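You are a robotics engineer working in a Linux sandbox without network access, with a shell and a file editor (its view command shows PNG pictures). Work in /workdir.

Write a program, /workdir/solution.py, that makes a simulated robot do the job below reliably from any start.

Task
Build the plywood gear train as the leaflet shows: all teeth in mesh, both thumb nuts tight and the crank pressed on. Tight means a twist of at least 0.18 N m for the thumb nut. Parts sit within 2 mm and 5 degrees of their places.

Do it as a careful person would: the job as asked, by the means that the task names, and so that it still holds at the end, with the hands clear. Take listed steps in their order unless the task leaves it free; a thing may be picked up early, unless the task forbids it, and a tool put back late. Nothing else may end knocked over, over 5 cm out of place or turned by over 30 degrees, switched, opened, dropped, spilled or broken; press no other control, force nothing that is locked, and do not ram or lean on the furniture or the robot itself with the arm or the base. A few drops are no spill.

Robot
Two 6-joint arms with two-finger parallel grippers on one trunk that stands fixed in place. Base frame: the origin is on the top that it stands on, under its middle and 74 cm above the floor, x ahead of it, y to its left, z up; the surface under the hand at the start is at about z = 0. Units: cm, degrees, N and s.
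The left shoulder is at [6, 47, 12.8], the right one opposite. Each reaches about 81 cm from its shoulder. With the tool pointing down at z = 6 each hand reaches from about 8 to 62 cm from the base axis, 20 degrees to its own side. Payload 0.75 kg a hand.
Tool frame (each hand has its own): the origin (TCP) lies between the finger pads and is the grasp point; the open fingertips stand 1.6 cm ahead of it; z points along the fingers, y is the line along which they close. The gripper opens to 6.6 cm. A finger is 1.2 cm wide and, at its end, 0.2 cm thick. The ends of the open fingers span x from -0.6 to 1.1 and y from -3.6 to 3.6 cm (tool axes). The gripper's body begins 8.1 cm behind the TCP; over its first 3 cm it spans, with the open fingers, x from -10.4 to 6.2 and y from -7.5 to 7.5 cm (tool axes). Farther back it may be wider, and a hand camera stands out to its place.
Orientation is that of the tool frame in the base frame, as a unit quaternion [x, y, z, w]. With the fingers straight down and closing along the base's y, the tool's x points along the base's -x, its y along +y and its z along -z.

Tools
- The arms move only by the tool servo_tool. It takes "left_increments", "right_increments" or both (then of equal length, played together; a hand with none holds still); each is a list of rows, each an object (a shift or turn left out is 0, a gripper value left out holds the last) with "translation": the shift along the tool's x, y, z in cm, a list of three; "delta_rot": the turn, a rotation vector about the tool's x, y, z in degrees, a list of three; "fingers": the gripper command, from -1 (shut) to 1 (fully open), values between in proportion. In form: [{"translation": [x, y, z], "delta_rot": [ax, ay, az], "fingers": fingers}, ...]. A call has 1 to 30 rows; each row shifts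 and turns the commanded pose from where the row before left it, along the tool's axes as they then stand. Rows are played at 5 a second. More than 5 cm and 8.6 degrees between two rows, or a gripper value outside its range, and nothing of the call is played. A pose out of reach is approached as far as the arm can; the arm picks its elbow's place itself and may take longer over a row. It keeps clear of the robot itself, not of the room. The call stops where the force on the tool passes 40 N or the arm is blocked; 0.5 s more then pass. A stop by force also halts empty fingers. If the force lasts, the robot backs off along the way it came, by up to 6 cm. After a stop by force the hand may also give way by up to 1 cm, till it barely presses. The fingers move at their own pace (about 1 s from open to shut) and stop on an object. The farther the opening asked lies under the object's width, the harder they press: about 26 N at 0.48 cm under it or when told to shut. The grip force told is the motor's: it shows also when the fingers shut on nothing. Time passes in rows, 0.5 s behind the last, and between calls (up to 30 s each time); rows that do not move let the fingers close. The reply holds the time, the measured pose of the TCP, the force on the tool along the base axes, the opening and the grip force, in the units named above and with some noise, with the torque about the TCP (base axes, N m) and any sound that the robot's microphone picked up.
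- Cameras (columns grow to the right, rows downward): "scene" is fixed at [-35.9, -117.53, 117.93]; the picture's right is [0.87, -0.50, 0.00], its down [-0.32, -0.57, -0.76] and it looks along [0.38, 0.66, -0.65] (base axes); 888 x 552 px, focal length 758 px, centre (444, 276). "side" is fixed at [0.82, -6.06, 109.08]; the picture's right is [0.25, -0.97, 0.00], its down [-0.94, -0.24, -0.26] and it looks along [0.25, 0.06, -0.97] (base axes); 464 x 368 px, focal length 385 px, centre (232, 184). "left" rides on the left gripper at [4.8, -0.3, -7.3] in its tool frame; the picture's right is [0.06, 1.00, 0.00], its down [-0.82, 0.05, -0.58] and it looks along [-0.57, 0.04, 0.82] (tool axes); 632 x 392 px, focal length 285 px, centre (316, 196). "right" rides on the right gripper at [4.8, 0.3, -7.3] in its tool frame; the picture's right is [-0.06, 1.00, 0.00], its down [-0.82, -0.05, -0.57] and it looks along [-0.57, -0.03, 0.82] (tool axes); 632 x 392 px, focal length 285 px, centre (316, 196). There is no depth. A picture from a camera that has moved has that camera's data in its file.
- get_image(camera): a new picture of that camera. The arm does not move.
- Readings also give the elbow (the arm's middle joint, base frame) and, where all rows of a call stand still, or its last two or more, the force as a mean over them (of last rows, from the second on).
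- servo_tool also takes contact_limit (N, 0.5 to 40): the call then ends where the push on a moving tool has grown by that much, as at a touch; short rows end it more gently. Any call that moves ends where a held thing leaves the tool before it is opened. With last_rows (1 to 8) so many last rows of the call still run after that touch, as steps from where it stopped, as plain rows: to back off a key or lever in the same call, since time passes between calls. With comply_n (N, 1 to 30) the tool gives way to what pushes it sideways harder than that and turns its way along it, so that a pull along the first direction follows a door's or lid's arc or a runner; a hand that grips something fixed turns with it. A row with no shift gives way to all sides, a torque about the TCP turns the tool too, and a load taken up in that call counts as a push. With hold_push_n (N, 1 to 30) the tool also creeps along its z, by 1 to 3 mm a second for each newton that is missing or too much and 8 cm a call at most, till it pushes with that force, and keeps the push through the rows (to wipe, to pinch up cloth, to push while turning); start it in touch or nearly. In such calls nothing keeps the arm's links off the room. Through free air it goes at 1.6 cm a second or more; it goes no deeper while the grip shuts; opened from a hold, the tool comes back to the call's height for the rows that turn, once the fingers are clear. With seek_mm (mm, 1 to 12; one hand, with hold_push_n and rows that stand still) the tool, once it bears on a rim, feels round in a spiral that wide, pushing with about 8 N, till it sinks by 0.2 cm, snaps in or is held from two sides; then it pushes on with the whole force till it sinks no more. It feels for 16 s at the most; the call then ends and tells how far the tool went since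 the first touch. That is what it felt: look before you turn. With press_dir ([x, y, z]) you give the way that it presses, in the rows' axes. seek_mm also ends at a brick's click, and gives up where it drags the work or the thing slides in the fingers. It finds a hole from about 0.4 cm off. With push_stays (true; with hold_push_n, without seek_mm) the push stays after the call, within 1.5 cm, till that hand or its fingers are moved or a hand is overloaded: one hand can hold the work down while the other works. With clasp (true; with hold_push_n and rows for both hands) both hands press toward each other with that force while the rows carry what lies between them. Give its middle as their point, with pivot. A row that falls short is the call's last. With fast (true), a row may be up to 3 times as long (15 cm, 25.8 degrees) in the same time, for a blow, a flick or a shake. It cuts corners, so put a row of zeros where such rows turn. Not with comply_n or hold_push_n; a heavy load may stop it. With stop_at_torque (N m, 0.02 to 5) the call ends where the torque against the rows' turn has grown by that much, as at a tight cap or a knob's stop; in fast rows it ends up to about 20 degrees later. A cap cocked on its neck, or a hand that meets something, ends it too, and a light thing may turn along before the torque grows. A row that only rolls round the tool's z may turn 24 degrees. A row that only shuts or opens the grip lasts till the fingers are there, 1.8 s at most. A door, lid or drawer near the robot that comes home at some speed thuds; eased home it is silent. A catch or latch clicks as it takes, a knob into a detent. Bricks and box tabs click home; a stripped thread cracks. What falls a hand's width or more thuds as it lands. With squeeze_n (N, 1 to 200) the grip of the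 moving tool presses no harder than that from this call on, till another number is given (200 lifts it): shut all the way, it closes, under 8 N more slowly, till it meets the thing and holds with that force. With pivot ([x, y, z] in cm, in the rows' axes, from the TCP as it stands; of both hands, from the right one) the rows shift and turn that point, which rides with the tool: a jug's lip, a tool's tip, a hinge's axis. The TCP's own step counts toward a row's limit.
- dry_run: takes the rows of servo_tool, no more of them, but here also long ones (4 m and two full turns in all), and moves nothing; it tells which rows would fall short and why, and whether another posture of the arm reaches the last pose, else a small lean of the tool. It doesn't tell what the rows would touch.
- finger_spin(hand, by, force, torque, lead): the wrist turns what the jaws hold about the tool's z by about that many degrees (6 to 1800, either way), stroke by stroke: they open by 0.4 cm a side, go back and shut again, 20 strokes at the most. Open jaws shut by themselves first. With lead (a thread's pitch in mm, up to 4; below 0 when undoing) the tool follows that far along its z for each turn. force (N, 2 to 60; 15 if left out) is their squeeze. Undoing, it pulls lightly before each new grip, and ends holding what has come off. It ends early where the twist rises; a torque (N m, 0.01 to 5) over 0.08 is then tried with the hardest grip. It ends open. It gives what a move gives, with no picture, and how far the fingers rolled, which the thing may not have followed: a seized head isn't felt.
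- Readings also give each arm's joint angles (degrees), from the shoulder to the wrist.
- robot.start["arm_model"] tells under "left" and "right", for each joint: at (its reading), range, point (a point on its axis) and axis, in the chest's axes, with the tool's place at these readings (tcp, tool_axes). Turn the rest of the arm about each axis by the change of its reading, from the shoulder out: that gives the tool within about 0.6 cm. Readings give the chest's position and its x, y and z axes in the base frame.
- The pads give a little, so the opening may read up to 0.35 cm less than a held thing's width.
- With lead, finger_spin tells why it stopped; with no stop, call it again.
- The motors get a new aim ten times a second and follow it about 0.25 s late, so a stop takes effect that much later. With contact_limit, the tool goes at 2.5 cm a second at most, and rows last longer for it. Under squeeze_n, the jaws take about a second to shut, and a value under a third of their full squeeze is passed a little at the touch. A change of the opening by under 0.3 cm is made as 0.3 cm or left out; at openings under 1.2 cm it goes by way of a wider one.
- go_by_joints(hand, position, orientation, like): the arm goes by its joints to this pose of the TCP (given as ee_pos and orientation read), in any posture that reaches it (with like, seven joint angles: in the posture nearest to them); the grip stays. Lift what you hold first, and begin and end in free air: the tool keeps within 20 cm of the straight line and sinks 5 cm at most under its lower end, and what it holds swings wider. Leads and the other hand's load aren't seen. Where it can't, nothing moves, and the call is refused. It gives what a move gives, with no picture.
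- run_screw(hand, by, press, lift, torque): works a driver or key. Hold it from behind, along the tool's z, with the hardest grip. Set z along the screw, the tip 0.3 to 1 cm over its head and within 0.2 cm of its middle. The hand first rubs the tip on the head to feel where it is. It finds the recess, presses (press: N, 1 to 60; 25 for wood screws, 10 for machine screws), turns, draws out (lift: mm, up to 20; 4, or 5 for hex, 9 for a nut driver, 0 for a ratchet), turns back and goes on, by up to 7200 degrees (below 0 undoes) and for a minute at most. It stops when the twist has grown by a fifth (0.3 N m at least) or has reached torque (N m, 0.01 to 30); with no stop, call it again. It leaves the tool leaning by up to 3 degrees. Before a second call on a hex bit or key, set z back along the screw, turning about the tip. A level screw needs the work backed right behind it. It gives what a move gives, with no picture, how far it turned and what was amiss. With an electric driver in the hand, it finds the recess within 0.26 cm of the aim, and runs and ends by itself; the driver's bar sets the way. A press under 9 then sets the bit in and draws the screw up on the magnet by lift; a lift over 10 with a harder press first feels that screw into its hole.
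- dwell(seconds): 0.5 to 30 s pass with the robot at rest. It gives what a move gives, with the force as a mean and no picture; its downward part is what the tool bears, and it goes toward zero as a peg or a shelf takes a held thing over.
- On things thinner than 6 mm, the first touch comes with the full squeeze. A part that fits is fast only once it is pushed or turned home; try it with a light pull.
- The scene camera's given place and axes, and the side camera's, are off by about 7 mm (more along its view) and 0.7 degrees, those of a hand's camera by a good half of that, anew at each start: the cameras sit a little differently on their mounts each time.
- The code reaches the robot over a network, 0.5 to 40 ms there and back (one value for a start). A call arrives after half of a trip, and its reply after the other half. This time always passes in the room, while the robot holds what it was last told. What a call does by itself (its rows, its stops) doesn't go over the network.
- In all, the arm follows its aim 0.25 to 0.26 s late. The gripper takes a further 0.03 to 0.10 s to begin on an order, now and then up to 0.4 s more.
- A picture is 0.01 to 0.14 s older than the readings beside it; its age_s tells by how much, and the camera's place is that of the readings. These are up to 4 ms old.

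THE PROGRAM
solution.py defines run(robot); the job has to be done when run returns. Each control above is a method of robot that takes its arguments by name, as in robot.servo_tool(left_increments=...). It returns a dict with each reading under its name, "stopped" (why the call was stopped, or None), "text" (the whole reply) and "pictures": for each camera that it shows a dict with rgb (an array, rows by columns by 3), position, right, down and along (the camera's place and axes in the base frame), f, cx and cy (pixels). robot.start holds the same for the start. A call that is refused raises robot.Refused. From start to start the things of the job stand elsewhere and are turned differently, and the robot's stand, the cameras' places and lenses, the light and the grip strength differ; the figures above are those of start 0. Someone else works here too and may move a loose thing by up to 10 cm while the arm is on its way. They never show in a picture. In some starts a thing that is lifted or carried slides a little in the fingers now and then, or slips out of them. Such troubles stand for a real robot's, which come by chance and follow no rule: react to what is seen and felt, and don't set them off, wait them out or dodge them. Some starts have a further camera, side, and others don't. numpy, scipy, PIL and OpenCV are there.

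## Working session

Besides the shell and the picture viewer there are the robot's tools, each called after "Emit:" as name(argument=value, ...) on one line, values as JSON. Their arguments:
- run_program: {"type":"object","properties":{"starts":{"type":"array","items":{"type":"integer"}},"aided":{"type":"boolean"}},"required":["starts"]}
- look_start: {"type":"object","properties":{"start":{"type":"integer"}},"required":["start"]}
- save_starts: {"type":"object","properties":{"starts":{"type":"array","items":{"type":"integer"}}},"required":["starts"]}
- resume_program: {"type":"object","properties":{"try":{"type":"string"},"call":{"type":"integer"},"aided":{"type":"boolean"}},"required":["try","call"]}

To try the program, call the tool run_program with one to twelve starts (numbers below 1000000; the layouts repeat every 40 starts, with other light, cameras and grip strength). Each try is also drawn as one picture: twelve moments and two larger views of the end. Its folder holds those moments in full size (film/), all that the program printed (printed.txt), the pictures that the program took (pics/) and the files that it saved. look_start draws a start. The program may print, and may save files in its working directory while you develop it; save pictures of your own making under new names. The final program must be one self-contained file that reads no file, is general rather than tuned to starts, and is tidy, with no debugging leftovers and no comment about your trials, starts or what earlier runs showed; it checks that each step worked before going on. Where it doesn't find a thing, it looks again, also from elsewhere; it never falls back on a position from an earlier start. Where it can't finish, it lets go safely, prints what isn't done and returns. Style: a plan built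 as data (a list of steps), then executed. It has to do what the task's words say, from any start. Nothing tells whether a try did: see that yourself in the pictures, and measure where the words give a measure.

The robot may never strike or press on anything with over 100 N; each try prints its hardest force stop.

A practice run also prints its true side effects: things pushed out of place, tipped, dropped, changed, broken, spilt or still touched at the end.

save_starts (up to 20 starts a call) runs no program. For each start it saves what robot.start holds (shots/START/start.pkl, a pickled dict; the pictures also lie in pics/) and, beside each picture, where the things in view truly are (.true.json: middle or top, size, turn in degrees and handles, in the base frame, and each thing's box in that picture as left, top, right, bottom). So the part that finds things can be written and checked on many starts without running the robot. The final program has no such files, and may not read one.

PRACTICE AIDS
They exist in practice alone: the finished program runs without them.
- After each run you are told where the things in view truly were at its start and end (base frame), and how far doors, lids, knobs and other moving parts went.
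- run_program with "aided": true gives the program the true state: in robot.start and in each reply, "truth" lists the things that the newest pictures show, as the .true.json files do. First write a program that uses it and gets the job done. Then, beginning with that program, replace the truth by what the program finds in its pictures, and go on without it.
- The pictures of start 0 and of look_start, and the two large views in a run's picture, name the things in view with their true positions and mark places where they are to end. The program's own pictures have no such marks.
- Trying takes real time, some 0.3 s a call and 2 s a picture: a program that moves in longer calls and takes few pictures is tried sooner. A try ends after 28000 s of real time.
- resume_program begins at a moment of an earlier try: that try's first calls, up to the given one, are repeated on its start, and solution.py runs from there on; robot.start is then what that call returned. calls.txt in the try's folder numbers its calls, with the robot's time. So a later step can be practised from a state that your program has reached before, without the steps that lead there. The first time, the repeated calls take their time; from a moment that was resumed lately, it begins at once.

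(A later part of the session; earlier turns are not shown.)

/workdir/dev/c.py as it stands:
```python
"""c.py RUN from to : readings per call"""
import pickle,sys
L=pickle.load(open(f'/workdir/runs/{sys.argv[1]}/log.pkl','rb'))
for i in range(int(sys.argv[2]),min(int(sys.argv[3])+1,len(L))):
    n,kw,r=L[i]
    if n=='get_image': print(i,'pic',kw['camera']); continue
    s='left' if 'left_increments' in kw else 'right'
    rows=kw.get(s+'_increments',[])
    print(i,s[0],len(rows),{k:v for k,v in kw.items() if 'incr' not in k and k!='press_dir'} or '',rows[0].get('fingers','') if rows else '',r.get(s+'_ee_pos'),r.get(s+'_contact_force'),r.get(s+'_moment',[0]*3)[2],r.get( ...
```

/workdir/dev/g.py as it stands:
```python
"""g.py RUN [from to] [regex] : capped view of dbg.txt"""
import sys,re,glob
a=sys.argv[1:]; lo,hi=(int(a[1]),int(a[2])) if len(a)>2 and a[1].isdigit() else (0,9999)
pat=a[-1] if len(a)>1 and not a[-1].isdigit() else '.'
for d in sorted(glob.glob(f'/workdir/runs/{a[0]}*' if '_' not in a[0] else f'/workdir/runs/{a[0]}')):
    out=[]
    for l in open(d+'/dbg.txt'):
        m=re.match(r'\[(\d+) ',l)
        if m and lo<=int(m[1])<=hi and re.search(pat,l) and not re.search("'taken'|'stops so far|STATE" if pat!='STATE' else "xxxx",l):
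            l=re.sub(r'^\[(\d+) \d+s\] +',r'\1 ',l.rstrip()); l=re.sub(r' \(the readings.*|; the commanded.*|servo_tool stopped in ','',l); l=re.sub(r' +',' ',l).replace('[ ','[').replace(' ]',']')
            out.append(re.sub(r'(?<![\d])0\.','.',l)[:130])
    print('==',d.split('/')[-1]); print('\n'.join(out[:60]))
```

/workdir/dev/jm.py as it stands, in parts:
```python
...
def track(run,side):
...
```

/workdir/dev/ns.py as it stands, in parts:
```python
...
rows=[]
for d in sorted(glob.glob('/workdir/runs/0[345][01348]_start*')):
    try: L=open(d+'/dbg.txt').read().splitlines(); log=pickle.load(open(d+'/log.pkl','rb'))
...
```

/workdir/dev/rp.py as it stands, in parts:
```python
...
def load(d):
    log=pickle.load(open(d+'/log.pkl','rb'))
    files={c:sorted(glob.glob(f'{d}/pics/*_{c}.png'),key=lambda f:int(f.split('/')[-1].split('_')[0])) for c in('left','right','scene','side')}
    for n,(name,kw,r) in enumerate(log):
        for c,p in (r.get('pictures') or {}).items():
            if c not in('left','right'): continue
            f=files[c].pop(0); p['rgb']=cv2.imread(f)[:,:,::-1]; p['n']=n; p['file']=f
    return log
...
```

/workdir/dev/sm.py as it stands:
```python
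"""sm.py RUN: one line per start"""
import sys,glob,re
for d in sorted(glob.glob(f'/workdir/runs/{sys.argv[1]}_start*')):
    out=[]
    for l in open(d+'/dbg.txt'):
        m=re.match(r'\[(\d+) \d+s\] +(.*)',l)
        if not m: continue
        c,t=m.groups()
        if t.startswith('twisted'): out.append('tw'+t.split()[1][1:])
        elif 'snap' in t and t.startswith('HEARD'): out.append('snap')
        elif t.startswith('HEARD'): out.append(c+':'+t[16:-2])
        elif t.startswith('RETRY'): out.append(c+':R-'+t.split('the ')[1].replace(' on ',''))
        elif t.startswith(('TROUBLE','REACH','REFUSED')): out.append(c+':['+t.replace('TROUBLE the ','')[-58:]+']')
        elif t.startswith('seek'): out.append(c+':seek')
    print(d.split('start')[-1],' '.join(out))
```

Emit:
run_program(starts=[248,249,250,251,252,253,254,255,256,257,258,259])

```text
start 248: the program ran to its end; ended at 658 s after 460 calls; force stops 0; side effects: none; picture: runs/052_start248/film.png
truly, at the start (base frame, cm): short spacer middle [13.0, 0.6, 0.6], turned 52.0 degrees; tall spacer middle [39.4, 19.8, 1.1], turned -117.0 degrees; black pillar middle [18.9, -32.0, 2.1], turned -133.0 degrees; black pillar middle [16.4, 5.6, 2.1], turned 81.0 degrees; blue gear middle [28.7, 29.6, 2.2], turned 33.0 degrees; yellow gear middle [9.5, 16.5, 0.9], turned 44.0 degrees; green gear middle [27.5, 43.9, 0.9], turned -134.0 degrees; red gear middle [34.9, -20.3, 0.9], turned -108.0 degrees; gear bridge middle [41.0, -0.7, 1.7], turned -95.0 degrees; thumb nut middle [22.4, -12.2, 0.7], turned 128.0 degrees; thumb nut middle [4.0, -31.6, 0.7], turned 52.0 degrees; orange crank middle [33.2, -10.6, 1.0], turned -70.0 degrees; leaflet middle [62.6, 21.8, 13.3], turned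 -101.0 degrees
truly, at the end (base frame, cm): tall spacer middle [30.0, 3.9, 2.9], turned -153.0 degrees; black pillar middle [30.0, -1.2, 3.9], turned -73.0 degrees; black pillar middle [30.0, 21.2, 3.9], turned 81.0 degrees; blue gear middle [24.1, 12.1, 4.0], turned 40.0 degrees; yellow gear middle [30.0, 15.5, 2.7], turned 48.0 degrees; green gear middle [30.0, 9.5, 3.8], turned -149.0 degrees; red gear middle [30.0, 3.9, 4.9], turned -87.0 degrees; gear bridge middle [30.0, 10.1, 6.2], turned -90.0 degrees; thumb nut middle [30.0, 21.2, 7.2], turned 147.0 degrees; thumb nut middle [30.0, -1.2, 7.2], turned 79.0 degrees; orange crank middle [24.1, 10.9, 6.3], turned -89.0 degrees; leaflet middle [62.6, 21.8, 13.3], turned -101.0 degrees
0 troubles

start 249: the program ran to its end; ended at 691 s after 447 calls; force stops 0; side effects: none; picture: runs/052_start249/film.png
truly, at the start (base frame, cm): short spacer middle [10.6, 0.7, 0.6], turned -27.0 degrees; tall spacer middle [13.1, 15.4, 1.1], turned -39.0 degrees; black pillar middle [6.0, -12.2, 2.1], turned 164.0 degrees; black pillar middle [32.9, -38.9, 2.1], turned 70.0 degrees; blue gear middle [22.5, 21.7, 2.2], turned -120.0 degrees; yellow gear middle [33.9, 18.7, 0.9], turned 174.0 degrees; green gear middle [39.7, 34.0, 0.9], turned -83.0 degrees; red gear middle [27.9, -26.6, 0.9], turned -6.0 degrees; gear bridge middle [38.7, -2.3, 1.7], turned -94.0 degrees; thumb nut middle [2.6, -19.1, 0.7], turned 4.0 degrees; thumb nut middle [10.3, -14.5, 0.7], turned -84.0 degrees; orange crank middle [38.0, -30.1, 1.0], turned -85.0 degrees; bridge rest middle [38.7, -2.3, 0.7], turned -94.0 degrees; leaflet middle [57.8, -4.4, 13.3], turned -85.0 degrees
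truly, at the end (base frame, cm): short spacer middle [25.0, -5.5, 2.4], turned -27.0 degrees; tall spacer middle [25.0, -11.1, 2.9], turned -37.0 degrees; black pillar middle [25.0, 6.2, 3.9], turned 165.0 degrees; black pillar middle [25.0, -16.2, 3.9], turned 129.0 degrees; blue gear middle [19.1, -2.9, 4.0], turned -120.0 degrees; yellow gear middle [25.0, 0.5, 2.7], turned 180.0 degrees; green gear middle [25.0, -5.5, 3.8], turned -90.0 degrees; red gear middle [25.0, -11.1, 4.9], turned 20.0 degrees; gear bridge middle [25.0, -5.1, 6.2], turned -90.0 degrees; thumb nut middle [25.0, -16.2, 7.2], turned 66.0 degrees; thumb nut middle [25.0, 6.2, 7.2], turned -86.0 degrees; orange crank middle [19.1, -4.0, 6.3], turned -90.0 degrees
1 troubles

start 250: the program ran to its end; ended at 703 s after 462 calls; force stops 0; side effects: none; picture: runs/052_start250/film.png
truly, at the start (base frame, cm): short spacer middle [25.5, 23.0, 0.6], turned 90.0 degrees; tall spacer middle [28.6, 16.9, 1.1], turned -103.0 degrees; black pillar middle [21.3, -14.0, 2.1], turned 1.0 degrees; black pillar middle [12.8, -9.6, 2.1], turned 146.0 degrees; blue gear middle [28.7, 40.1, 2.2], turned -73.0 degrees; yellow gear middle [35.3, 29.9, 0.9], turned 2.0 degrees; green gear middle [43.6, 18.2, 0.9], turned -3.0 degrees; red gear middle [26.9, -30.1, 0.9], turned -30.0 degrees; gear bridge middle [47.5, -10.4, 1.7], turned -82.0 degrees; thumb nut middle [38.5, -45.6, 0.7], turned 93.0 degrees; thumb nut middle [43.2, -37.8, 0.7], turned -165.0 degrees; orange crank middle [6.3, -22.6, 1.0], turned 161.0 degrees; bridge rest middle [47.5, -10.4, 0.7], turned -82.0 degrees; leaflet middle [67.3, 6.1, 13.3], turned -95.0 degrees
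truly, at the end (base frame, cm): short spacer middle [35.0, -5.5, 2.4], turned 78.0 degrees; tall spacer middle [35.0, -11.1, 2.9], turned -79.0 degrees; black pillar middle [35.0, -16.2, 3.9], turned 37.0 degrees; black pillar middle [35.0, 6.2, 3.9], turned 146.0 degrees; blue gear middle [29.1, -2.9, 4.0], turned -70.0 degrees; yellow gear middle [35.0, 0.5, 2.7], turned 0.0 degrees; green gear middle [35.0, -5.5, 3.8], turned -18.0 degrees; red gear middle [35.0, -11.1, 4.9], turned 0.0 degrees; gear bridge middle [35.0, -5.0, 6.2], turned -90.0 degrees; thumb nut middle [35.0, -16.2, 7.2], turned 117.0 degrees; thumb nut middle [35.0, 6.2, 7.2], turned -160.0 degrees; orange crank middle [29.1, -4.0, 6.3], turned -90.0 degrees
1 troubles

start 251: the program ran to its end; ended at 768 s after 510 calls; force stops 1, the hardest at 49 N; side effects: none; picture: runs/052_start251/film.png
truly, at the start (base frame, cm): short spacer middle [30.4, 33.6, 0.6], turned 136.0 degrees; tall spacer middle [46.1, 25.5, 1.1], turned 20.0 degrees; black pillar middle [51.9, -18.5, 2.1], turned -48.0 degrees; black pillar middle [39.3, -34.8, 2.1], turned -67.0 degrees; blue gear middle [21.5, 44.5, 2.2], turned 55.0 degrees; yellow gear middle [13.6, 17.5, 0.9], turned 170.0 degrees; green gear middle [41.3, 38.1, 0.9], turned 84.0 degrees; red gear middle [29.5, -22.4, 0.9], turned -93.0 degrees; gear bridge middle [43.7, -6.9, 1.7], turned -108.0 degrees; thumb nut middle [9.3, -2.4, 0.7], turned -145.0 degrees; thumb nut middle [15.2, -28.5, 0.7], turned -1.0 degrees; orange crank middle [30.1, -31.0, 1.0], turned 9.0 degrees; bridge rest middle [43.7, -6.9, 0.7], turned -108.0 degrees; leaflet middle [66.0, -5.0, 13.3], turned -89.0 degrees
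truly, at the end (base frame, cm): black pillar middle [35.0, 16.1, 3.9], turned -12.0 degrees; black pillar middle [35.0, -6.2, 3.9], turned 8.0 degrees; blue gear middle [29.1, 7.1, 4.0], turned 53.0 degrees; yellow gear middle [35.0, 10.5, 2.7], turned 168.0 degrees; green gear middle [35.0, 4.5, 3.8], turned 58.0 degrees; red gear middle [35.0, -1.1, 4.9], turned -82.0 degrees; gear bridge middle [35.0, 4.9, 6.2], turned -90.0 degrees; thumb nut middle [35.0, 16.2, 7.2], turned -146.0 degrees; thumb nut middle [35.0, -6.2, 7.2], turned 18.0 degrees; orange crank middle [29.1, 5.9, 6.3], turned -89.0 degrees
1 troubles

start 252: the program ran to its end; ended at 687 s after 455 calls; force stops 0; side effects: none; picture: runs/052_start252/film.png
truly, at the start (base frame, cm): short spacer middle [52.5, 6.0, 0.6], turned 145.0 degrees; tall spacer middle [20.2, 3.6, 1.1], turned 34.0 degrees; black pillar middle [9.6, -28.1, 2.1], turned 38.0 degrees; black pillar middle [47.4, -33.8, 2.1], turned -95.0 degrees; blue gear middle [32.2, 39.0, 2.2], turned -170.0 degrees; yellow gear middle [17.8, 18.9, 0.9], turned 152.0 degrees; green gear middle [37.9, 23.2, 0.9], turned -157.0 degrees; red gear middle [34.6, -30.9, 0.9], turned 138.0 degrees; gear bridge middle [45.2, 3.2, 1.7], turned -90.0 degrees; thumb nut middle [34.8, -44.3, 0.7], turned 112.0 degrees; thumb nut middle [13.2, -7.7, 0.7], turned 106.0 degrees; orange crank middle [17.8, -28.4, 1.0], turned -34.0 degrees; bridge rest middle [45.2, 3.2, 0.7], turned -90.0 degrees; leaflet middle [66.4, -6.0, 13.3], turned -89.0 degrees
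truly, at the end (base frame, cm): short spacer middle [35.0, -5.5, 2.4], turned 120.0 degrees; tall spacer middle [35.0, -11.1, 2.9], turned 55.0 degrees; black pillar middle [35.0, 6.2, 3.9], turned 97.0 degrees; black pillar middle [35.0, -16.2, 3.9], turned -36.0 degrees; blue gear middle [29.1, -2.9, 4.0], turned -180.0 degrees; yellow gear middle [35.0, 0.5, 2.7], turned 132.0 degrees; green gear middle [35.0, -5.5, 3.8], turned -156.0 degrees; red gear middle [35.0, -11.1, 4.9], turned 176.0 degrees; gear bridge middle [35.0, -5.0, 6.2], turned -90.0 degrees; thumb nut middle [35.0, -16.2, 7.2], turned -152.0 degrees; thumb nut middle [35.0, 6.2, 7.2], turned 129.0 degrees; orange crank middle [29.1, -4.1, 6.3], turned -91.0 degrees
0 troubles

start 253: the program ran to its end; ended at 729 s after 490 calls; force stops 0; side effects: none; picture: runs/052_start253/film.png
truly, at the start (base frame, cm): short spacer middle [6.8, 24.9, 0.6], turned -26.0 degrees; tall spacer middle [43.8, 19.5, 1.1], turned 60.0 degrees; black pillar middle [34.3, -33.5, 2.1], turned -52.0 degrees; black pillar middle [37.8, -45.8, 2.1], turned -26.0 degrees; blue gear middle [18.6, 26.6, 2.2], turned 54.0 degrees; yellow gear middle [31.9, 20.4, 0.9], turned 70.0 degrees; green gear middle [31.1, 35.9, 0.9], turned 148.0 degrees; red gear middle [49.0, -30.3, 0.9], turned -113.0 degrees; gear bridge middle [50.2, -7.2, 1.7], turned -75.0 degrees; thumb nut middle [26.1, -44.7, 0.7], turned 85.0 degrees; thumb nut middle [14.0, -26.6, 0.7], turned -87.0 degrees; orange crank middle [22.1, -23.7, 1.0], turned 48.0 degrees; bridge rest middle [50.2, -7.2, 0.7], turned -75.0 degrees; leaflet middle [70.1, -4.9, 13.3], turned -88.0 degrees
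truly, at the end (base frame, cm): black pillar middle [35.0, 6.2, 3.9], turned -29.0 degrees; black pillar middle [35.0, -16.2, 3.9], turned 46.0 degrees; blue gear middle [29.1, -2.9, 4.0], turned 53.0 degrees; yellow gear middle [35.0, 0.5, 2.7], turned 24.0 degrees; green gear middle [35.0, -5.5, 3.8], turned 131.0 degrees; red gear middle [35.0, -11.1, 4.9], turned -83.0 degrees; gear bridge middle [35.0, -4.9, 6.2], turned -90.0 degrees; thumb nut middle [35.0, -16.2, 7.2], turned 121.0 degrees; thumb nut middle [35.0, 6.2, 7.2], turned -110.0 degrees; orange crank middle [29.1, -4.0, 6.3], turned -90.0 degrees
0 troubles

start 254: the program ran to its end; ended at 686 s after 455 calls; force stops 0; side effects: none; picture: runs/052_start254/film.png
truly, at the start (base frame, cm): short spacer middle [15.8, 3.3, 0.6], turned 48.0 degrees; tall spacer middle [20.2, 16.5, 1.1], turned 139.0 degrees; black pillar middle [26.9, -20.0, 2.1], turned -141.0 degrees; black pillar middle [31.5, -16.3, 2.1], turned -129.0 degrees; blue gear middle [4.5, 18.5, 2.2], turned 35.0 degrees; yellow gear middle [45.1, 26.0, 0.9], turned -1.0 degrees; green gear middle [28.9, 43.6, 0.9], turned -130.0 degrees; red gear middle [42.5, -24.3, 0.9], turned 86.0 degrees; gear bridge middle [46.0, -5.6, 1.7], turned -93.0 degrees; thumb nut middle [16.8, 11.5, 0.7], turned -3.0 degrees; thumb nut middle [21.4, -16.0, 0.7], turned 25.0 degrees; orange crank middle [35.2, -35.6, 1.0], turned -15.0 degrees; bridge rest middle [46.0, -5.6, 0.7], turned -93.0 degrees; leaflet middle [65.6, 1.0, 13.3], turned -101.0 degrees
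truly, at the end (base frame, cm): short spacer middle [35.0, 4.5, 2.4], turned 48.0 degrees; tall spacer middle [35.0, -1.1, 2.9], turned 141.0 degrees; black pillar middle [35.0, -6.2, 3.9], turned -81.0 degrees; black pillar middle [35.0, 16.2, 3.9], turned -129.0 degrees; blue gear middle [29.1, 7.1, 4.0], turned 28.0 degrees; yellow gear middle [35.0, 10.5, 2.7], turned -12.0 degrees; green gear middle [35.0, 4.5, 3.8], turned -138.0 degrees; red gear middle [35.0, -1.1, 4.9], turned 107.0 degrees; gear bridge middle [35.0, 5.0, 6.2], turned -90.0 degrees; thumb nut middle [35.0, 16.2, 7.2], turned -17.0 degrees; thumb nut middle [35.0, -6.2, 7.2], turned 98.0 degrees; orange crank middle [29.1, 5.9, 6.3], turned -89.0 degrees
0 troubles

start 255: the program ran to its end; ended at 703 s after 454 calls; force stops 0; side effects: none; picture: runs/052_start255/film.png
truly, at the start (base frame, cm): short spacer middle [12.9, 4.8, 0.6], turned -135.0 degrees; tall spacer middle [42.5, 31.6, 1.1], turned -102.0 degrees; black pillar middle [30.3, -34.0, 2.1], turned 33.0 degrees; black pillar middle [18.8, -3.4, 2.1], turned -104.0 degrees; blue gear middle [36.0, 31.6, 2.2], turned -3.0 degrees; yellow gear middle [7.3, 14.7, 0.9], turned 94.0 degrees; green gear middle [37.1, 41.6, 0.9], turned 78.0 degrees; red gear middle [1.5, -30.0, 0.9], turned -88.0 degrees; gear bridge middle [45.5, 7.0, 1.7], turned -68.0 degrees; thumb nut middle [42.9, -8.6, 0.7], turned 140.0 degrees; thumb nut middle [29.3, -18.8, 0.7], turned -95.0 degrees; orange crank middle [17.0, -26.2, 1.0], turned -100.0 degrees; leaflet middle [63.7, 16.2, 13.3], turned -92.0 degrees; bridge rest middle [45.5, 7.0, 0.7], turned -68.0 degrees
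truly, at the end (base frame, cm): short spacer middle [30.0, 9.5, 2.4], turned -147.0 degrees; tall spacer middle [30.0, 3.9, 2.9], turned -116.0 degrees; black pillar middle [30.0, -1.2, 3.9], turned 93.0 degrees; black pillar middle [30.0, 21.2, 3.9], turned -105.0 degrees; blue gear middle [24.1, 12.1, 4.0], turned -12.0 degrees; yellow gear middle [30.0, 15.5, 2.7], turned 85.0 degrees; green gear middle [30.0, 9.5, 3.8], turned 85.0 degrees; red gear middle [30.0, 3.9, 4.9], turned 161.0 degrees; gear bridge middle [29.9, 10.0, 6.2], turned -90.0 degrees; thumb nut middle [30.0, 21.2, 7.2], turned -160.0 degrees; thumb nut middle [30.0, -1.2, 7.2], turned -64.0 degrees; orange crank middle [24.1, 10.9, 6.3], turned -89.0 degrees
0 troubles

start 256: the program ran to its end; ended at 731 s after 474 calls; force stops 0; side effects: none; picture: runs/052_start256/film.png
truly, at the start (base frame, cm): short spacer middle [17.2, -1.3, 0.6], turned -133.0 degrees; tall spacer middle [9.6, 0.2, 1.1], turned 169.0 degrees; black pillar middle [15.8, 4.3, 2.1], turned -69.0 degrees; black pillar middle [33.1, -27.9, 2.1], turned 25.0 degrees; blue gear middle [8.5, 16.6, 2.2], turned 121.0 degrees; yellow gear middle [28.5, 48.9, 0.9], turned -75.0 degrees; green gear middle [24.8, 34.6, 0.9], turned -143.0 degrees; red gear middle [8.2, -11.1, 0.9], turned -82.0 degrees; gear bridge middle [42.6, -1.4, 1.7], turned -97.0 degrees; thumb nut middle [43.4, -22.0, 0.7], turned -36.0 degrees; thumb nut middle [19.3, -30.2, 0.7], turned 171.0 degrees; orange crank middle [24.5, -20.1, 1.0], turned 161.0 degrees; bridge rest middle [42.6, -1.4, 0.7], turned -97.0 degrees; leaflet middle [58.6, -1.6, 13.3], turned -90.0 degrees
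truly, at the end (base frame, cm): short spacer middle [30.0, 4.5, 2.4], turned -156.0 degrees; tall spacer middle [30.0, -1.1, 2.9], turned 108.0 degrees; black pillar middle [30.0, 16.2, 3.9], turned -69.0 degrees; black pillar middle [30.0, -6.2, 3.9], turned 98.0 degrees; blue gear middle [24.1, 7.1, 4.0], turned 111.0 degrees; yellow gear middle [30.0, 10.5, 2.7], turned -108.0 degrees; green gear middle [30.0, 4.5, 3.8], turned -163.0 degrees; red gear middle [30.0, -1.1, 4.9], turned -39.0 degrees; gear bridge middle [30.0, 5.0, 6.2], turned -90.0 degrees; thumb nut middle [30.0, 16.2, 7.2], turned -49.0 degrees; thumb nut middle [30.0, -6.2, 7.2], turned -169.0 degrees; orange crank middle [24.1, 5.9, 6.3], turned -90.0 degrees
1 troubles

start 257: the program ran to its end; ended at 728 s after 470 calls; force stops 0; side effects: none; picture: runs/052_start257/film.png
truly, at the start (base frame, cm): short spacer middle [48.2, 41.6, 0.6], turned 24.0 degrees; tall spacer middle [25.7, 46.8, 1.1], turned -149.0 degrees; black pillar middle [16.4, 7.0, 2.1], turned 74.0 degrees; black pillar middle [19.0, -30.6, 2.1], turned 123.0 degrees; blue gear middle [46.7, 48.2, 2.2], turned 178.0 degrees; yellow gear middle [36.0, 34.1, 0.9], turned 174.0 degrees; green gear middle [51.9, 26.4, 0.9], turned 87.0 degrees; red gear middle [14.7, -5.8, 0.9], turned -170.0 degrees; gear bridge middle [47.4, 0.9, 1.7], turned -84.0 degrees; thumb nut middle [38.4, -16.3, 0.7], turned 4.0 degrees; thumb nut middle [12.4, -15.7, 0.7], turned -80.0 degrees; orange crank middle [29.2, -25.1, 1.0], turned 75.0 degrees; bridge rest middle [47.4, 0.9, 0.7], turned -84.0 degrees; leaflet middle [67.7, -4.5, 13.3], turned -88.0 degrees
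truly, at the end (base frame, cm): short spacer middle [35.0, 4.5, 2.4], turned 12.0 degrees; tall spacer middle [35.0, -1.1, 2.9], turned 150.0 degrees; black pillar middle [35.0, 16.2, 3.9], turned 71.0 degrees; black pillar middle [35.0, -6.2, 3.9], turned 124.0 degrees; blue gear middle [29.1, 7.1, 4.0], turned 180.0 degrees; yellow gear middle [35.0, 10.5, 2.7], turned 168.0 degrees; green gear middle [35.0, 4.5, 3.8], turned 59.0 degrees; red gear middle [35.0, -1.1, 4.9], turned -164.0 degrees; gear bridge middle [35.0, 5.0, 6.2], turned -90.0 degrees; thumb nut middle [35.0, -6.2, 7.2], turned 22.0 degrees; thumb nut middle [35.0, 16.2, 7.2], turned -112.0 degrees; orange crank middle [29.1, 6.0, 6.3], turned -92.0 degrees
1 troubles

start 258: the program ran to its end; ended at 780 s after 518 calls; force stops 0; side effects: none; picture: runs/052_start258/film.png
truly, at the start (base frame, cm): short spacer middle [12.6, -6.2, 0.6], turned 52.0 degrees; tall spacer middle [21.9, -6.9, 1.1], turned -150.0 degrees; black pillar middle [27.7, -56.8, 2.1], turned -34.0 degrees; black pillar middle [41.1, -46.9, 2.1], turned 65.0 degrees; blue gear middle [22.8, 17.1, 2.2], turned -98.0 degrees; yellow gear middle [50.6, 29.7, 0.9], turned 8.0 degrees; green gear middle [39.9, 17.1, 0.9], turned 62.0 degrees; red gear middle [22.1, -32.3, 0.9], turned 60.0 degrees; gear bridge middle [46.8, -11.4, 1.7], turned -99.0 degrees; thumb nut middle [40.4, -37.3, 0.7], turned 126.0 degrees; thumb nut middle [45.6, -28.0, 0.7], turned -68.0 degrees; orange crank middle [26.4, -47.5, 1.0], turned -90.0 degrees; bridge rest middle [46.8, -11.4, 0.7], turned -99.0 degrees; leaflet middle [64.0, -18.2, 13.3], turned -94.0 degrees
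truly, at the end (base frame, cm): short spacer middle [35.0, -10.5, 2.4], turned 52.0 degrees; tall spacer middle [35.0, -16.1, 2.9], turned -114.0 degrees; black pillar middle [35.0, -21.2, 3.9], turned 49.0 degrees; black pillar middle [35.0, 1.2, 3.9], turned 89.0 degrees; blue gear middle [29.1, -7.9, 4.0], turned -97.0 degrees; yellow gear middle [35.0, -4.5, 2.7], turned -35.0 degrees; green gear middle [35.0, -10.5, 3.8], turned 53.0 degrees; red gear middle [35.0, -16.1, 4.9], turned 59.0 degrees; gear bridge middle [35.0, -10.0, 6.2], turned -90.0 degrees; thumb nut middle [35.0, -21.2, 7.2], turned 150.0 degrees; thumb nut middle [35.0, 1.2, 7.2], turned -44.0 degrees; orange crank middle [29.1, -9.0, 6.3], turned -89.0 degrees
0 troubles

start 259: the program ran to its end; ended at 697 s after 469 calls; force stops 0; side effects: none; picture: runs/052_start259/film.png
truly, at the start (base frame, cm): short spacer middle [34.3, 26.8, 0.6], turned 55.0 degrees; tall spacer middle [12.4, 9.8, 1.1], turned -47.0 degrees; black pillar middle [11.7, -8.8, 2.1], turned 170.0 degrees; black pillar middle [29.1, -32.9, 2.1], turned 154.0 degrees; blue gear middle [31.3, 45.8, 2.2], turned 120.0 degrees; yellow gear middle [19.9, 22.5, 0.9], turned -159.0 degrees; green gear middle [43.8, 44.7, 0.9], turned 0.0 degrees; red gear middle [42.8, -19.5, 0.9], turned -143.0 degrees; gear bridge middle [48.1, 7.0, 1.7], turned -101.0 degrees; thumb nut middle [47.8, -30.5, 0.7], turned -43.0 degrees; thumb nut middle [24.3, -28.0, 0.7], turned -152.0 degrees; orange crank middle [8.8, -31.6, 1.0], turned -168.0 degrees; bridge rest middle [48.1, 7.0, 0.7], turned -101.0 degrees; leaflet middle [65.8, 7.7, 13.3], turned -86.0 degrees
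truly, at the end (base frame, cm): short spacer middle [35.0, 4.5, 2.4], turned 56.0 degrees; tall spacer middle [35.0, -1.1, 2.9], turned -45.0 degrees; black pillar middle [35.0, 16.1, 3.9], turned 170.0 degrees; black pillar middle [35.0, -6.2, 3.9], turned -134.0 degrees; blue gear middle [29.1, 7.1, 4.0], turned 101.0 degrees; yellow gear middle [35.0, 10.5, 2.7], turned -156.0 degrees; green gear middle [35.0, 4.5, 3.8], turned -12.0 degrees; red gear middle [35.0, -1.1, 4.9], turned -103.0 degrees; gear bridge middle [34.9, 5.0, 6.2], turned -90.0 degrees; thumb nut middle [35.0, -6.2, 7.2], turned -17.0 degrees; thumb nut middle [35.0, 16.2, 7.2], turned -123.0 degrees; orange crank middle [29.1, 5.9, 6.3], turned -89.0 degrees
0 troubles
```

```bash
cd /workdir; python dev/sm.py 052; cd dev; sed 's#0\[345\]\[01348\]_start\*#052_start*#' ns.py > ns2.py; for k in spacer nut bridge 'gear|pillar|crank'; do echo $k; python ns2.py "$k" v; done
```

```text
248 tw.35 tw.3 snap
249 25:[short spacer is no longer where it was] tw.25 tw.24 snap
250 82:[yellow gear is no longer where it was] tw.31 tw.3 snap
251 233:[bridge is not in the hand as it should be] tw.3 tw.25 snap
252 237:R-thumb nut tw.36 tw.36 snap
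253 tw.28 347:R-thumb nut 360:R-thumb nut tw.24 snap
254 tw.24 tw.22 snap
255 195:R-pillar tw.24 tw.3 snap
256 243:[thumb nut is no longer where it was] tw.31 tw.29 snap
257 177:R-pillar tw.25 tw.29 420:[crank is no longer where it was] snap
258 tw.33 tw.24 snap
259 220:R-bridge 231:R-bridge tw.31 tw.34 snap
spacer
True 24 settle [-0.01  0.01] [0.06 0.05] first [-0.03 -0.02  0.    2.44] [0.2  0.07 0.04 1.51] last [-0.41 -0.02  0.    2.3 ] [0.2  0.04 0.03 1.32]
nut
True 24 settle [ 0.   -0.02] [0.04 0.04] first [-0.09 -0.02  0.01  3.31] [0.1  0.03 0.03 2.4 ] last [-0.13 -0.02  0.    4.2 ] [0.03 0.03 0.03 2.9 ]
False 3 settle [0.03 0.  ] [0.03 0.03] first [ 0.47  0.15 -0.    5.5 ] [0.1  0.05 0.09 4.14] last [ 0.16  0.25 -0.15 12.8 ] [0.18 0.06 0.14 0.79]
052_start252 234 0 l 50 [ 0.07 -0.02] 0.21 [0.45 0.21 0.01 0.  ]
052_start253 345 0 r 43 [ 0.03 -0.01] 0.29 [ 0.36  0.15 -0.11  6.5 ]
052_start253 355 1 r 42 [0.01 0.05] -0.0 [ 0.6   0.09  0.09 10.  ]
bridge
True 13 settle [-0.01  0.03] [0.04 0.05] first [-0.17 -0.06  0.01  1.23] [0.43 0.08 0.05 2.09] last [-0.32 -0.05 -0.    1.93] [0.37 0.07 0.08 3.35]
False 2 settle [0.05 0.03] [0.02 0.04] first [0.46 0.2  0.01 3.7 ] [0.01 0.06 0.11 0.9 ] last [ 0.48  0.25 -0.01 15.7 ] [0.02 0.08 0.12 1.3 ]
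052_start259 217 0 l 49 [ 0.07 -0.01] -0.07 [ 0.45  0.15 -0.11  2.8 ]
052_start259 228 1 l 49 [0.03 0.06] 0.01 [0.47 0.26 0.12 4.6 ]
gear|pillar|crank
True 84 settle [0.   0.01] [0.05 0.05] first [-0.14 -0.03  0.01  1.7 ] [0.24 0.08 0.05 1.6 ] last [-0.31 -0.03  0.01  1.77] [0.19 0.06 0.03 1.56]
False 2 settle [ 0.02 -0.02] [0.05 0.04] first [ 0.5   0.09 -0.08  9.  ] [0.05 0.25 0.01 2.7 ] last [ 0.44  0.48 -0.07 15.45] [0.12 0.04 0.04 2.05]
052_start255 192 0 r 52 [ 0.07 -0.06] 0.27 [ 0.55  0.34 -0.08  6.3 ]
052_start257 174 0 l 42 [-0.02  0.02] -0.02 [ 0.45 -0.16 -0.07 11.7 ]
```

```bash
cd /workdir; python dev/g.py 052_start251 215 262 '' | cut -c1-210 | head -70
```

```text
== 052_start251
215 locate 698 .75 [-.01 -. .02 -.02 -.19 -.04] [-.9 .17]
215 inspect 89 .88 [.02 .04 -.1 .24 .05 .]
215 transfer bridge 1 [43.7 -6.9 1.4] right 0 2.4 3.8 True
217 locate 128 .84 [-.03 . -.03 -.25 .24 -.07] [-.56 .26]
217 refit 1 432 .99 [.03 -.01 -.04 -.18 .74 -.26] [43.74 -6.93 1.38]
219 refit 1 325 .97 [.01 . -.05 .06 .16 .09] [43.75 -6.93 1.33]
219 settle .118 [-.1 -.01 -.03 -.24 .38 -.13]
220 closed 2.3 2.4
223 hold 347 .91 [.07 -.27 1.08 -.09 4.31 1.55]
223 locate 256 .8 [-.04 -.03 . .04 -.48 .02] [.25 .19 -.36]
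225 hold 394 .92 [.05 -.24 .36 .59 2.25 1.44]
225 locate 253 .81 [-.04 .01 .06 -.11 -.36 .15] [.3 .25 .28]
225 settle 1.609 [.45 -.26 .23 -3.08 -.46 -2.82]
226 settle 1.103 [.56 -.33 .01 -.13 .09 -1.29]
227 settle .83 [.46 -.31 .01 -.05 -.02 -.81]
228 settle .207 [.1 -.08 .02 -.03 -.04 -.25]
229 settle .124 [.06 -.07 .02 -.04 -.05 -.08]
230 sink .45 [-.21 -.04] [1.2 -7.1 6.6] dip
231 sink .45 [-.21 .16] [-3.7 -11.3 7.3]
232 sink .42 [-.16 .23] [2.2 -.8 12.3]
233 hold 124 .29 [.23 -.33 .42 -.3 3.02 2.65]
233 TROUBLE the bridge is not in the hand as it should be
237 hold 389 .91 [.62 .34 1.73 -.63 11.4 -1.98]
237 locate 116 .81 [-.01 .03 .05 -.14 .26 -.04] [-4.6 .67 1.94]
242 locate 671 .75 [.02 -.13 .15 -.13 .39 .03] [-.57 -.81 -1.94]
242 transfer bridge 1 [43.3 -6.7 .9] right 0 2.4 4.8 True
244 locate 139 .76 [.02 -.01 -.03 .5 .22 .02] [-1.69 2.37 -.18]
244 refit 1 375 .97 [-.02 .07 .03 .12 -.15 .] [43.26 -6.59 .96]
246 refit 1 311 .96 [.01 -. -. -.48 -.4 .09] [43.27 -6.6 .96]
246 settle .161 [-.09 .09 -.16 -.23 .4 .16]
247 settle .147 [-.01 -.04 -.23 -.58 .13 .11]
248 closed 2.08 2.4
251 hold 313 .93 [-.03 -.01 -.01 .78 4.15 -.03]
251 locate 207 .83 [-.05 -.01 .01 -.03 -.31 .04] [-.78 -.27 -1.65]
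253 hold 310 .91 [-. -. . .35 -.01 -.01]
253 locate 154 .84 [-.03 -.01 . -.07 -.26 -.01] [-2.89 .24]
253 settle .334 [.11 -.28 .3 -.64 -.06 -.16]
254 settle .116 [-.02 -.11 -.04 .4 .17 -.01]
255 settle .072 [-. -.04 -.13 .23 .32 .16]
256 sink .32 [.05 .04] [-4.3 -6.2 .5] dip
257 sink -.72 [.04 -.06] [.7 .8 3.]
258 hold 310 .87 [.02 -.01 .16 .21 1.23 -.01]
258 locate 157 .67 [-.02 .01 .02 -.08 -.03 .02] [-.3 -.68 -.32]
258 level 1.5 4.52
260 sink -.05 [.05 -.06] [6.3 11. -.1]
```

```bash
cd /workdir; cat dev/jm.py; python dev/jm.py 052_start252 226 236 left; python dev/jm.py 052_start259 210 218 left
```

```text
"""jm.py RUN a b: commanded and made joint motion per call (deg), and the running lag"""
from rp import *
from p3_arm import *
def track(run,side):
    L=pickle.load(open(f'/workdir/runs/{run}/log.pkl','rb')); sh=np.array([6,47 if side=='left' else -47,12.8])
    P=lambda r:frame(r[side+'_ee_pos'],Rotation.from_quat(r[side+'_orientation']).as_matrix())
    rd=aim=P(L[0][2])
    for i,(n,kw,r) in enumerate(L):
        if side+'_increments' not in kw or 'refused' in r: continue
        a0=aim
        for row in kw[side+'_increments']:
            aim=aim@frame(row.get('translation',(0,0,0)),rot(np.radians(row.get('delta_rot',(0,0,0)))))
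        new=P(r); po=Posture(sh,new)
        yield i,po,np.degrees(po.joint_motion(aim,a0)),np.degrees(po.joint_motion(new,rd)),np.degrees(po.joint_motion(aim,new)),r
        rd=new
        if r['stopped'] or 'hold_push_n' in kw or 'out of reach' in r['text']: aim=new
if __name__=='__main__':
    for i,po,cmd,made,lag,r in track(sys.argv[1],sys.argv[4]):
        if int(sys.argv[2])<=i<=int(sys.argv[3]): print(i,'cmd',cmd[:5],'made',made[:5],'lag',lag[:5],r[sys.argv[4]+'_contact_force'][2])
    print('play',np.degrees(po.play))
226 cmd [ 0. -0.  0. -0.  0.] made [-0.06  0.17 -0.36 -0.    0.19] lag [-0.45  0.67 -0.83 -0.43  0.43] 4.5
227 cmd [ 0.27 -2.46 -2.32  0.05  3.17] made [ 0.01 -0.75 -1.91  0.03  3.23] lag [-0.19 -1.04 -1.23 -0.4   0.36] -5.4
228 cmd [ 29.9    1.91 -16.21   0.44  15.44] made [ 29.97   2.29 -17.95  -0.77  16.26] lag [-0.3  -1.31  0.22  0.19  0.05] 0.3
230 cmd [-1.    0.01  2.17  0.64 -2.47] made [-0.58 -0.41  2.67  0.31 -2.66] lag [-0.73 -0.93 -0.22  0.53  0.23] -1.3
232 cmd [ 0.    0.05  1.17  0.24 -1.5 ] made [-0.02 -0.03  1.32  0.19 -1.59] lag [-0.7  -0.88 -0.33  0.59  0.3 ] -0.8
233 cmd [-0.   -0.01 -1.25  0.12  0.02] made [-0.03  0.   -0.87  0.15  0.31] lag [-0.68 -0.87 -0.74  0.56  0.02] -5.2
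234 cmd [ 0.02  2.19 -0.18  0.01  0.08] made [-0.06  0.54 -0.11  0.19 -0.27] lag [-0.6   0.76 -0.78  0.37  0.36] 0.0
235 cmd [ 0.01  0.1   1.58 -0.05 -1.06] made [-0.01 -0.26  0.52  0.   -0.73] lag [-0.59  1.12  0.28  0.33  0.02] 11.4
236 cmd [ 0.   -0.01  0.41 -0.04 -0.14] made [ 0.01 -0.3   0.51 -0.03 -0.57] lag [-0.6   1.42  0.17  0.32  0.46] 13.9
play [0.26 0.41 0.42 0.08 0.08 0.22]
210 cmd [-15.27 -17.55  16.65   3.12  -1.07] made [-15.51 -17.9   15.32   3.91  -0.53] lag [-0.22 -0.85 -0.2  -0.06  0.19] -1.5
212 cmd [ 0.13  2.27  1.36 -0.76 -2.17] made [-0.05  0.87  0.96 -0.31 -1.63] lag [-0.04  0.51  0.26 -0.52 -0.37] 3.9
214 cmd [-0.    0.09  0.97  0.54 -1.41] made [ 0.02  0.25  1.09  0.06 -1.53] lag [-0.07  0.37  0.11 -0.04 -0.24] 2.8
215 cmd [ 0.   -0.01 -1.02 -0.21  0.35] made [-0.02 -0.   -0.04  0.27  0.16] lag [-0.04  0.36 -0.86 -0.51 -0.06] -1.9
216 cmd [-0.   -0.    0.   -0.4  -0.38] made [-0.03  0.03 -0.09 -0.21 -0.31] lag [-0.02  0.32 -0.77 -0.7  -0.13] -1.4
217 cmd [-0.01  1.19 -0.07  0.02  0.02] made [ 0.04  0.49 -0.13 -0.44 -0.02] lag [-0.07  1.02 -0.7  -0.25 -0.07] 2.8
218 cmd [-0.    0.07  1.67  0.23 -1.13] made [-0.01 -0.23  0.41 -0.02 -0.61] lag [-0.07  1.32  0.56  0.01 -0.59] 16.0
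play [0.26 0.4  0.42 0.08 0.08 0.22]
```

```bash
cd /workdir; grep -n "STOPPED" runs/052_start251/dbg.txt | cut -c1-250; grep -n -i "40 N\|force" runs/052_start251/calls.txt | head -5; python - <<'E'
import pickle,numpy as np
L=pickle.load(open('/workdir/runs/052_start251/log.pkl','rb'))
for i,(n,kw,r) in enumerate(L):
    f=max(np.linalg.norm(r.get(s+'_contact_force',[0])) for s in('left','right'))
    if f>25 or (r.get('stopped') and 'torque' not in r['stopped']): print(i,n,r.get('stopped'),r['left_contact_force'],r['right_contact_force'])
E
```

```text
333:[348 485s] STOPPED servo_tool stopped in row 18 (left hand): the torque grew by the amount asked; the commanded pose is now the measured one
390:[425 631s] STOPPED servo_tool stopped in row 8 (right hand): the force on the tool passed its limit at 49 N (the readings are from after the stop); the commanded pose is now the measured one
398:[438 655s] STOPPED servo_tool stopped in row 15 (right hand): the torque grew by the amount asked; the commanded pose is now the measured one
425 servo_tool stopped in row 8 (right hand): the force on the tool passed its limit at 49 N (the readings are from after the stop); the commanded pose is now the measured one [0.4, 0.1, 0.3] [3.1, 4.3, 0.6]
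501 servo_tool None [-2.0, 4.8, 25.8] [0.6, 0.1, 0.5]
502 servo_tool None [-3.5, 7.0, 34.1] [0.5, 0.7, 0.3]
```

```bash
cd /workdir; python dev/g.py 052_start251 405 440 '' | cut -c1-210 | head -50; python dev/c.py 052_start251 417 430; python dev/jm.py 052_start251 410 430 right
```

```text
== 052_start251
405 settle .176 [.11 -.13 -.04 -.12 .12 .]
406 settle .15 [.1 .09 -.05 .56 .12 .33]
409 stroke .52 .13 .05 149 2.65 31.3 False
411 settle .21 [.04 -.2 .02 -.24 .54 .]
412 settle .235 [-.06 -.21 .04 -.54 .37 .23]
413 settle .086 [.01 .04 .08 .13 -.08 .24]
416 stroke .5 .11 .13 150 2.67 31.1 False
418 settle .545 [.4 .32 .03 .74 -.77 .]
419 settle .19 [.12 .03 -.16 -.09 -.12 .35]
420 settle .143 [-.06 .03 -.13 -.09 .46 -.03]
423 stroke .17 .13 .07 150 2.67 30.9 False
425 STOPPED row 8 (right hand): the force on the tool passed its limit at 49 N
426 settle .363 [-.35 .04 -.09 -.35 .24 -.38]
427 settle .294 [.18 -.21 -.11 -.04 .18 -.02]
428 settle .122 [.02 -.05 -.12 -.11 -.3 .]
431 stroke .38 .1 .07 149 2.65 31.5 False
433 settle .314 [.26 .11 -.02 .76 -.89 .]
434 settle .225 [.13 .11 .13 .42 -.38 .2]
435 settle .149 [. .12 .08 .3 .18 -.04]
438 STOPPED row 15 (right hand): the torque grew by the amount asked
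438 stroke .48 -.17 .06 -3 2.65 30.8 True
440 settle .209 [.19 .08 .03 .35 .14 .]
417 r 1  0.28787878787878785 [35.34, -7.15, 8.57] [0.7, 3.1, 0.6] 0.03 4.28 0.1  
418 r 14   [35.6, -6.88, 8.52] [1.3, 1.1, 1.9] -0.07 4.28 0.0  
419 r 2   [35.32, -7.18, 8.35] [2.1, 2.0, -0.7] -0.03 4.28 0.1  
420 r 2   [35.14, -7.17, 8.39] [5.2, 8.2, -0.3] 0.1 4.28 0.0  
421 r 1  -1.0 [35.1, -7.26, 8.37] [-0.1, 0.6, -0.6] 0.08 2.7 30.9  
422 r 3   [35.11, -7.28, 8.37] [5.3, 6.3, 9.5] -0.02 2.7 30.7  
423 r 25 {'stop_at_torque': 0.08}  [35.31, -7.43, 8.26] [0.5, 0.4, 5.0] 0.13 2.67 30.9  
424 r 1  0.28787878787878785 [35.2, -7.5, 8.02] [0.8, -0.6, 2.1] 0.11 4.28 0.0  
425 r 14   [38.47, -7.65, 7.87] [3.1, 4.3, 0.6] 0.07 4.33 0.6 e commanded pose is now the measured one 
426 r 6   [35.1, -7.15, 8.44] [8.1, 11.0, -0.4] -0.05 4.38 0.0  
427 r 2   [35.62, -7.39, 8.42] [6.5, 10.3, -0.6] -0.11 4.38 0.0  
428 r 2   [35.46, -7.24, 8.4] [6.9, 7.3, -1.8] 0.08 4.38 0.1  
429 r 1  -1.0 [35.47, -7.11, 8.44] [2.0, 2.1, 0.0] 0.13 2.65 31.1  
430 r 1   [35.47, -7.1, 8.44] [-2.1, -3.9, 0.4] -0.04 2.65 30.7  
410 cmd [-0. -0. -0.  0. -0.] made [ 0.04 -0.03  0.05 -0.01 -0.13] lag [-0.15 -0.76  0.53 -0.32  0.66] 0.3
411 cmd [-0.13 -0.19  0.33  0.33 -0.38] made [-0.22 -0.02 -0.    0.32  0.74] lag [-0.09 -0.76  0.58 -0.25 -0.14] -0.7
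412 cmd [ 0.48  0.01 -0.01 -0.47 -0.37] made [ 0.21 -0.03  0.02 -0.33  0.15] lag [ 0.19 -0.72  0.55 -0.39 -0.66] -2.3
413 cmd [ 0.06 -0.    0.    0.18 -0.7 ] made [ 0.09 -0.1   0.1   0.05 -0.81] lag [ 0.17 -0.62  0.45 -0.27 -0.55] -1.8
414 cmd [-0. -0. -0.  0. -0.] made [-0.09  0.04 -0.03 -0.16 -0.18] lag [ 0.26 -0.65  0.48 -0.11 -0.37] 0.7
415 cmd [-0.36  0.78 -0.46 -0.21 -0.09] made [ 0.01  0.02 -0.05 -0.01  0.03] lag [-0.11  0.11  0.07 -0.31 -0.5 ] 1.0
416 cmd [ 0.29  0.33 -0.56 -0.73  0.66] made [ 0.06  0.34 -0.39 -0.11  0.47] lag [-0.09 -0.21  0.44 -0.42 -0.94] 4.2
417 cmd [-0. -0. -0.  0. -0.] made [ 0.02 -0.05  0.09 -0.02 -0.15] lag [-0.11 -0.16  0.35 -0.4  -0.79] 0.6
418 cmd [ 0.18 -0.22  0.37 -0.45 -0.44] made [ 0.2   0.17 -0.23 -0.65 -0.8 ] lag [-0.1  -0.2   0.37 -0.29  0.26] 1.9
419 cmd [ 0.   -0.66  0.55  0.36  0.58] made [0.05 0.01 0.37 0.01 0.68] lag [-0.14 -0.86  0.55  0.05  0.16] -0.7
420 cmd [ 0.   -0.25  0.14  0.2   0.1 ] made [-0.02  0.03 -0.11  0.48  0.42] lag [-0.12 -1.14  0.8  -0.23 -0.17] -0.3
421 cmd [-0. -0. -0.  0. -0.] made [-0.12 -0.    0.06  0.23  0.2 ] lag [-0.   -1.14  0.74 -0.46 -0.37] -0.6
422 cmd [-0.11  1.21  0.58  0.17  0.08] made [-0.02 -0.02  0.04 -0.   -0.02] lag [-0.09  0.09  1.28 -0.3  -0.27] 9.5
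423 cmd [-0.54  0.3  -0.47  1.34  0.58] made [-0.35 -0.05  0.29  0.15 -0.37] lag [ 0.23  0.19  0.89 -0.36  0.19] 5.0
424 cmd [-0. -0. -0.  0. -0.] made [ 0.03  0.47 -0.3   0.06  0.64] lag [ 0.2  -0.27  1.19 -0.41 -0.45] 2.1
425 cmd [ 2.15  0.58 -1.02 -5.61  1.2 ] made [-4.76  1.37 -2.1   4.75 -3.19] lag [-0.18 -5.45  9.93  8.15 -5.03] 0.6
426 cmd [ 3.14 -2.04  1.49  0.76  2.99] made [ 3.22 -1.31  1.28  0.68  3.15] lag [-0.08 -0.73  0.22  0.09 -0.16] -0.4
427 cmd [-0.78  0.03 -0.05  0.03 -0.57] made [-0.71  0.05 -0.05  0.15 -0.28] lag [-0.16 -0.74  0.22 -0.03 -0.44] -0.6
428 cmd [ 0.85 -0.23  0.01 -0.29 -0.12] made [ 0.43 -0.1   0.21 -0.45 -0.32] lag [ 0.26 -0.87  0.02  0.12 -0.24] -1.8
429 cmd [-0. -0. -0.  0. -0.] made [ 0.06 -0.03 -0.04  0.04 -0.25] lag [ 0.19 -0.85  0.06  0.08  0.01] 0.0
430 cmd [-0.2   0.73 -0.48  0.13 -0.16] made [ 0.01  0.02 -0.03  0.    0.01] lag [-0.01 -0.14 -0.39  0.21 -0.17] 0.4
play [0.26 0.42 0.42 0.08 0.08 0.22]
```

```bash
cd /workdir/dev; cat > rs.py <<'E'
"""rs.py: error of the aim's estimate at each relax, and contradictory resyncs in the settle before it"""
from jm import *
import glob,re
rows=[];H=[]
for d in sorted(glob.glob('/workdir/runs/05[012]_start*'))+sorted(glob.glob('/workdir/runs/048_start*')):
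    run=d.split('/')[-1]; L=pickle.load(open(d+'/log.pkl','rb'))
    txt=open(d+'/dbg.txt').read()
    settles={int(m) for m in re.findall(r'\[(\d+) \d+s\] +settle',txt)}
    strokes={int(a):float(b) for a,b in re.findall(r'\[(\d+) \d+s\] +stroke (\S+)',txt)}
    for side in('left','right'):
        T={i:(cmd,made,lag,r) for i,po,cmd,made,lag,r in track(run,side)}
        for c,h in strokes.items():
            if c not in T or c-1 not in T or c-2 not in T: continue
            k=c-3; bad=[]
            while k in settles and k-1 in settles and k in T:
                cmd,made,lag,r=T[k]
                bad.append([(abs(made[j])>0.086 and made[j]*cmd[j]<=0) for j in (0,1,2)]); k-=1
            dz=T[c+1][3][side+'_ee_pos'][2]-T[c][3][side+'_ee_pos'][2] if c+1 in T else 0
            rows.append((*T[c-1][2][:3],*(np.any(bad,0) if bad else [0,0,0]),h,h+dz,T[c-1][3][side+'_contact_force'][2],int(run[:3]),int(run.split('start')[1]),c))
R=np.array(rows,float); np.set_printoptions(precision=2,suppress=True,linewidth=200)
print(len(R),'strokes')
for j in range(3):
    for b in(0,1):
        S=R[R[:,3+j]==b,j]; print('joint',j,'contradictory',b,len(S),S.mean().round(2),S.std().round(2),np.percentile(abs(S-np.median(R[:,j])),[50,90,99]))
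print('height end of stroke',np.percentile(R[:,6],[0,1,5,50,95,99,100])); print('after opening',np.percentile(R[:,7],[0,1,5,50,95,99,100]))
print(R[np.argsort(R[:,7])[:12]])
E
python rs.py
```

```text
663 strokes
joint 0 contradictory 0 655 -0.01 0.21 [0.14 0.33 0.54]
joint 0 contradictory 1 8 -0.07 0.14 [0.1  0.23 0.31]
joint 1 contradictory 0 629 -0.41 0.45 [0.27 0.69 1.36]
joint 1 contradictory 1 34 -0.18 0.72 [0.57 1.1  1.89]
joint 2 contradictory 0 597 0.02 0.52 [0.3  0.84 1.4 ]
joint 2 contradictory 1 66 -0.04 0.71 [0.45 1.13 1.84]
height end of stroke [0.17 0.36 0.43 0.75 1.06 1.17 1.29]
after opening [-0.07  0.35  0.44  0.75  1.07  1.19  1.3 ]
[[ -0.09   0.09   1.28   0.     0.     1.     0.17  -0.07   9.5   52.   251.   423.  ]
 [ -0.1    1.    -0.89   0.     0.     0.     0.2    0.2    1.7   50.   226.   406.  ]
 [ -0.14  -1.49   1.73   0.     0.     1.     0.29   0.3   -0.7   51.   247.   441.  ]
 [  0.03   0.42  -0.06   0.     0.     0.     0.32   0.32   1.    52.   249.   383.  ]
 [  0.04   0.43  -0.07   0.     0.     0.     0.32   0.32   2.6   52.   249.   377.  ]
 [  0.26  -0.08  -0.11   0.     0.     0.     0.32   0.33  -2.5   52.   258.   437.  ]
 [ -0.1   -0.39   0.16   0.     0.     0.     0.35   0.35  -4.9   50.   236.   389.  ]
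 [ -0.25   0.47  -1.     0.     0.     1.     0.36   0.35   0.6   52.   252.   298.  ]
 [ -0.09   0.98  -0.69   0.     0.     0.     0.36   0.35   4.8   50.   226.   396.  ]
 [ -0.14  -0.01  -0.2    0.     0.     0.     0.36   0.36   1.5   50.   228.   392.  ]
 [  0.12  -0.25   0.21   0.     0.     0.     0.37   0.36   4.5   51.   243.   399.  ]
 [  0.11  -0.5    0.11   0.     0.     0.     0.36   0.37   8.    48.   218.   356.  ]]
```

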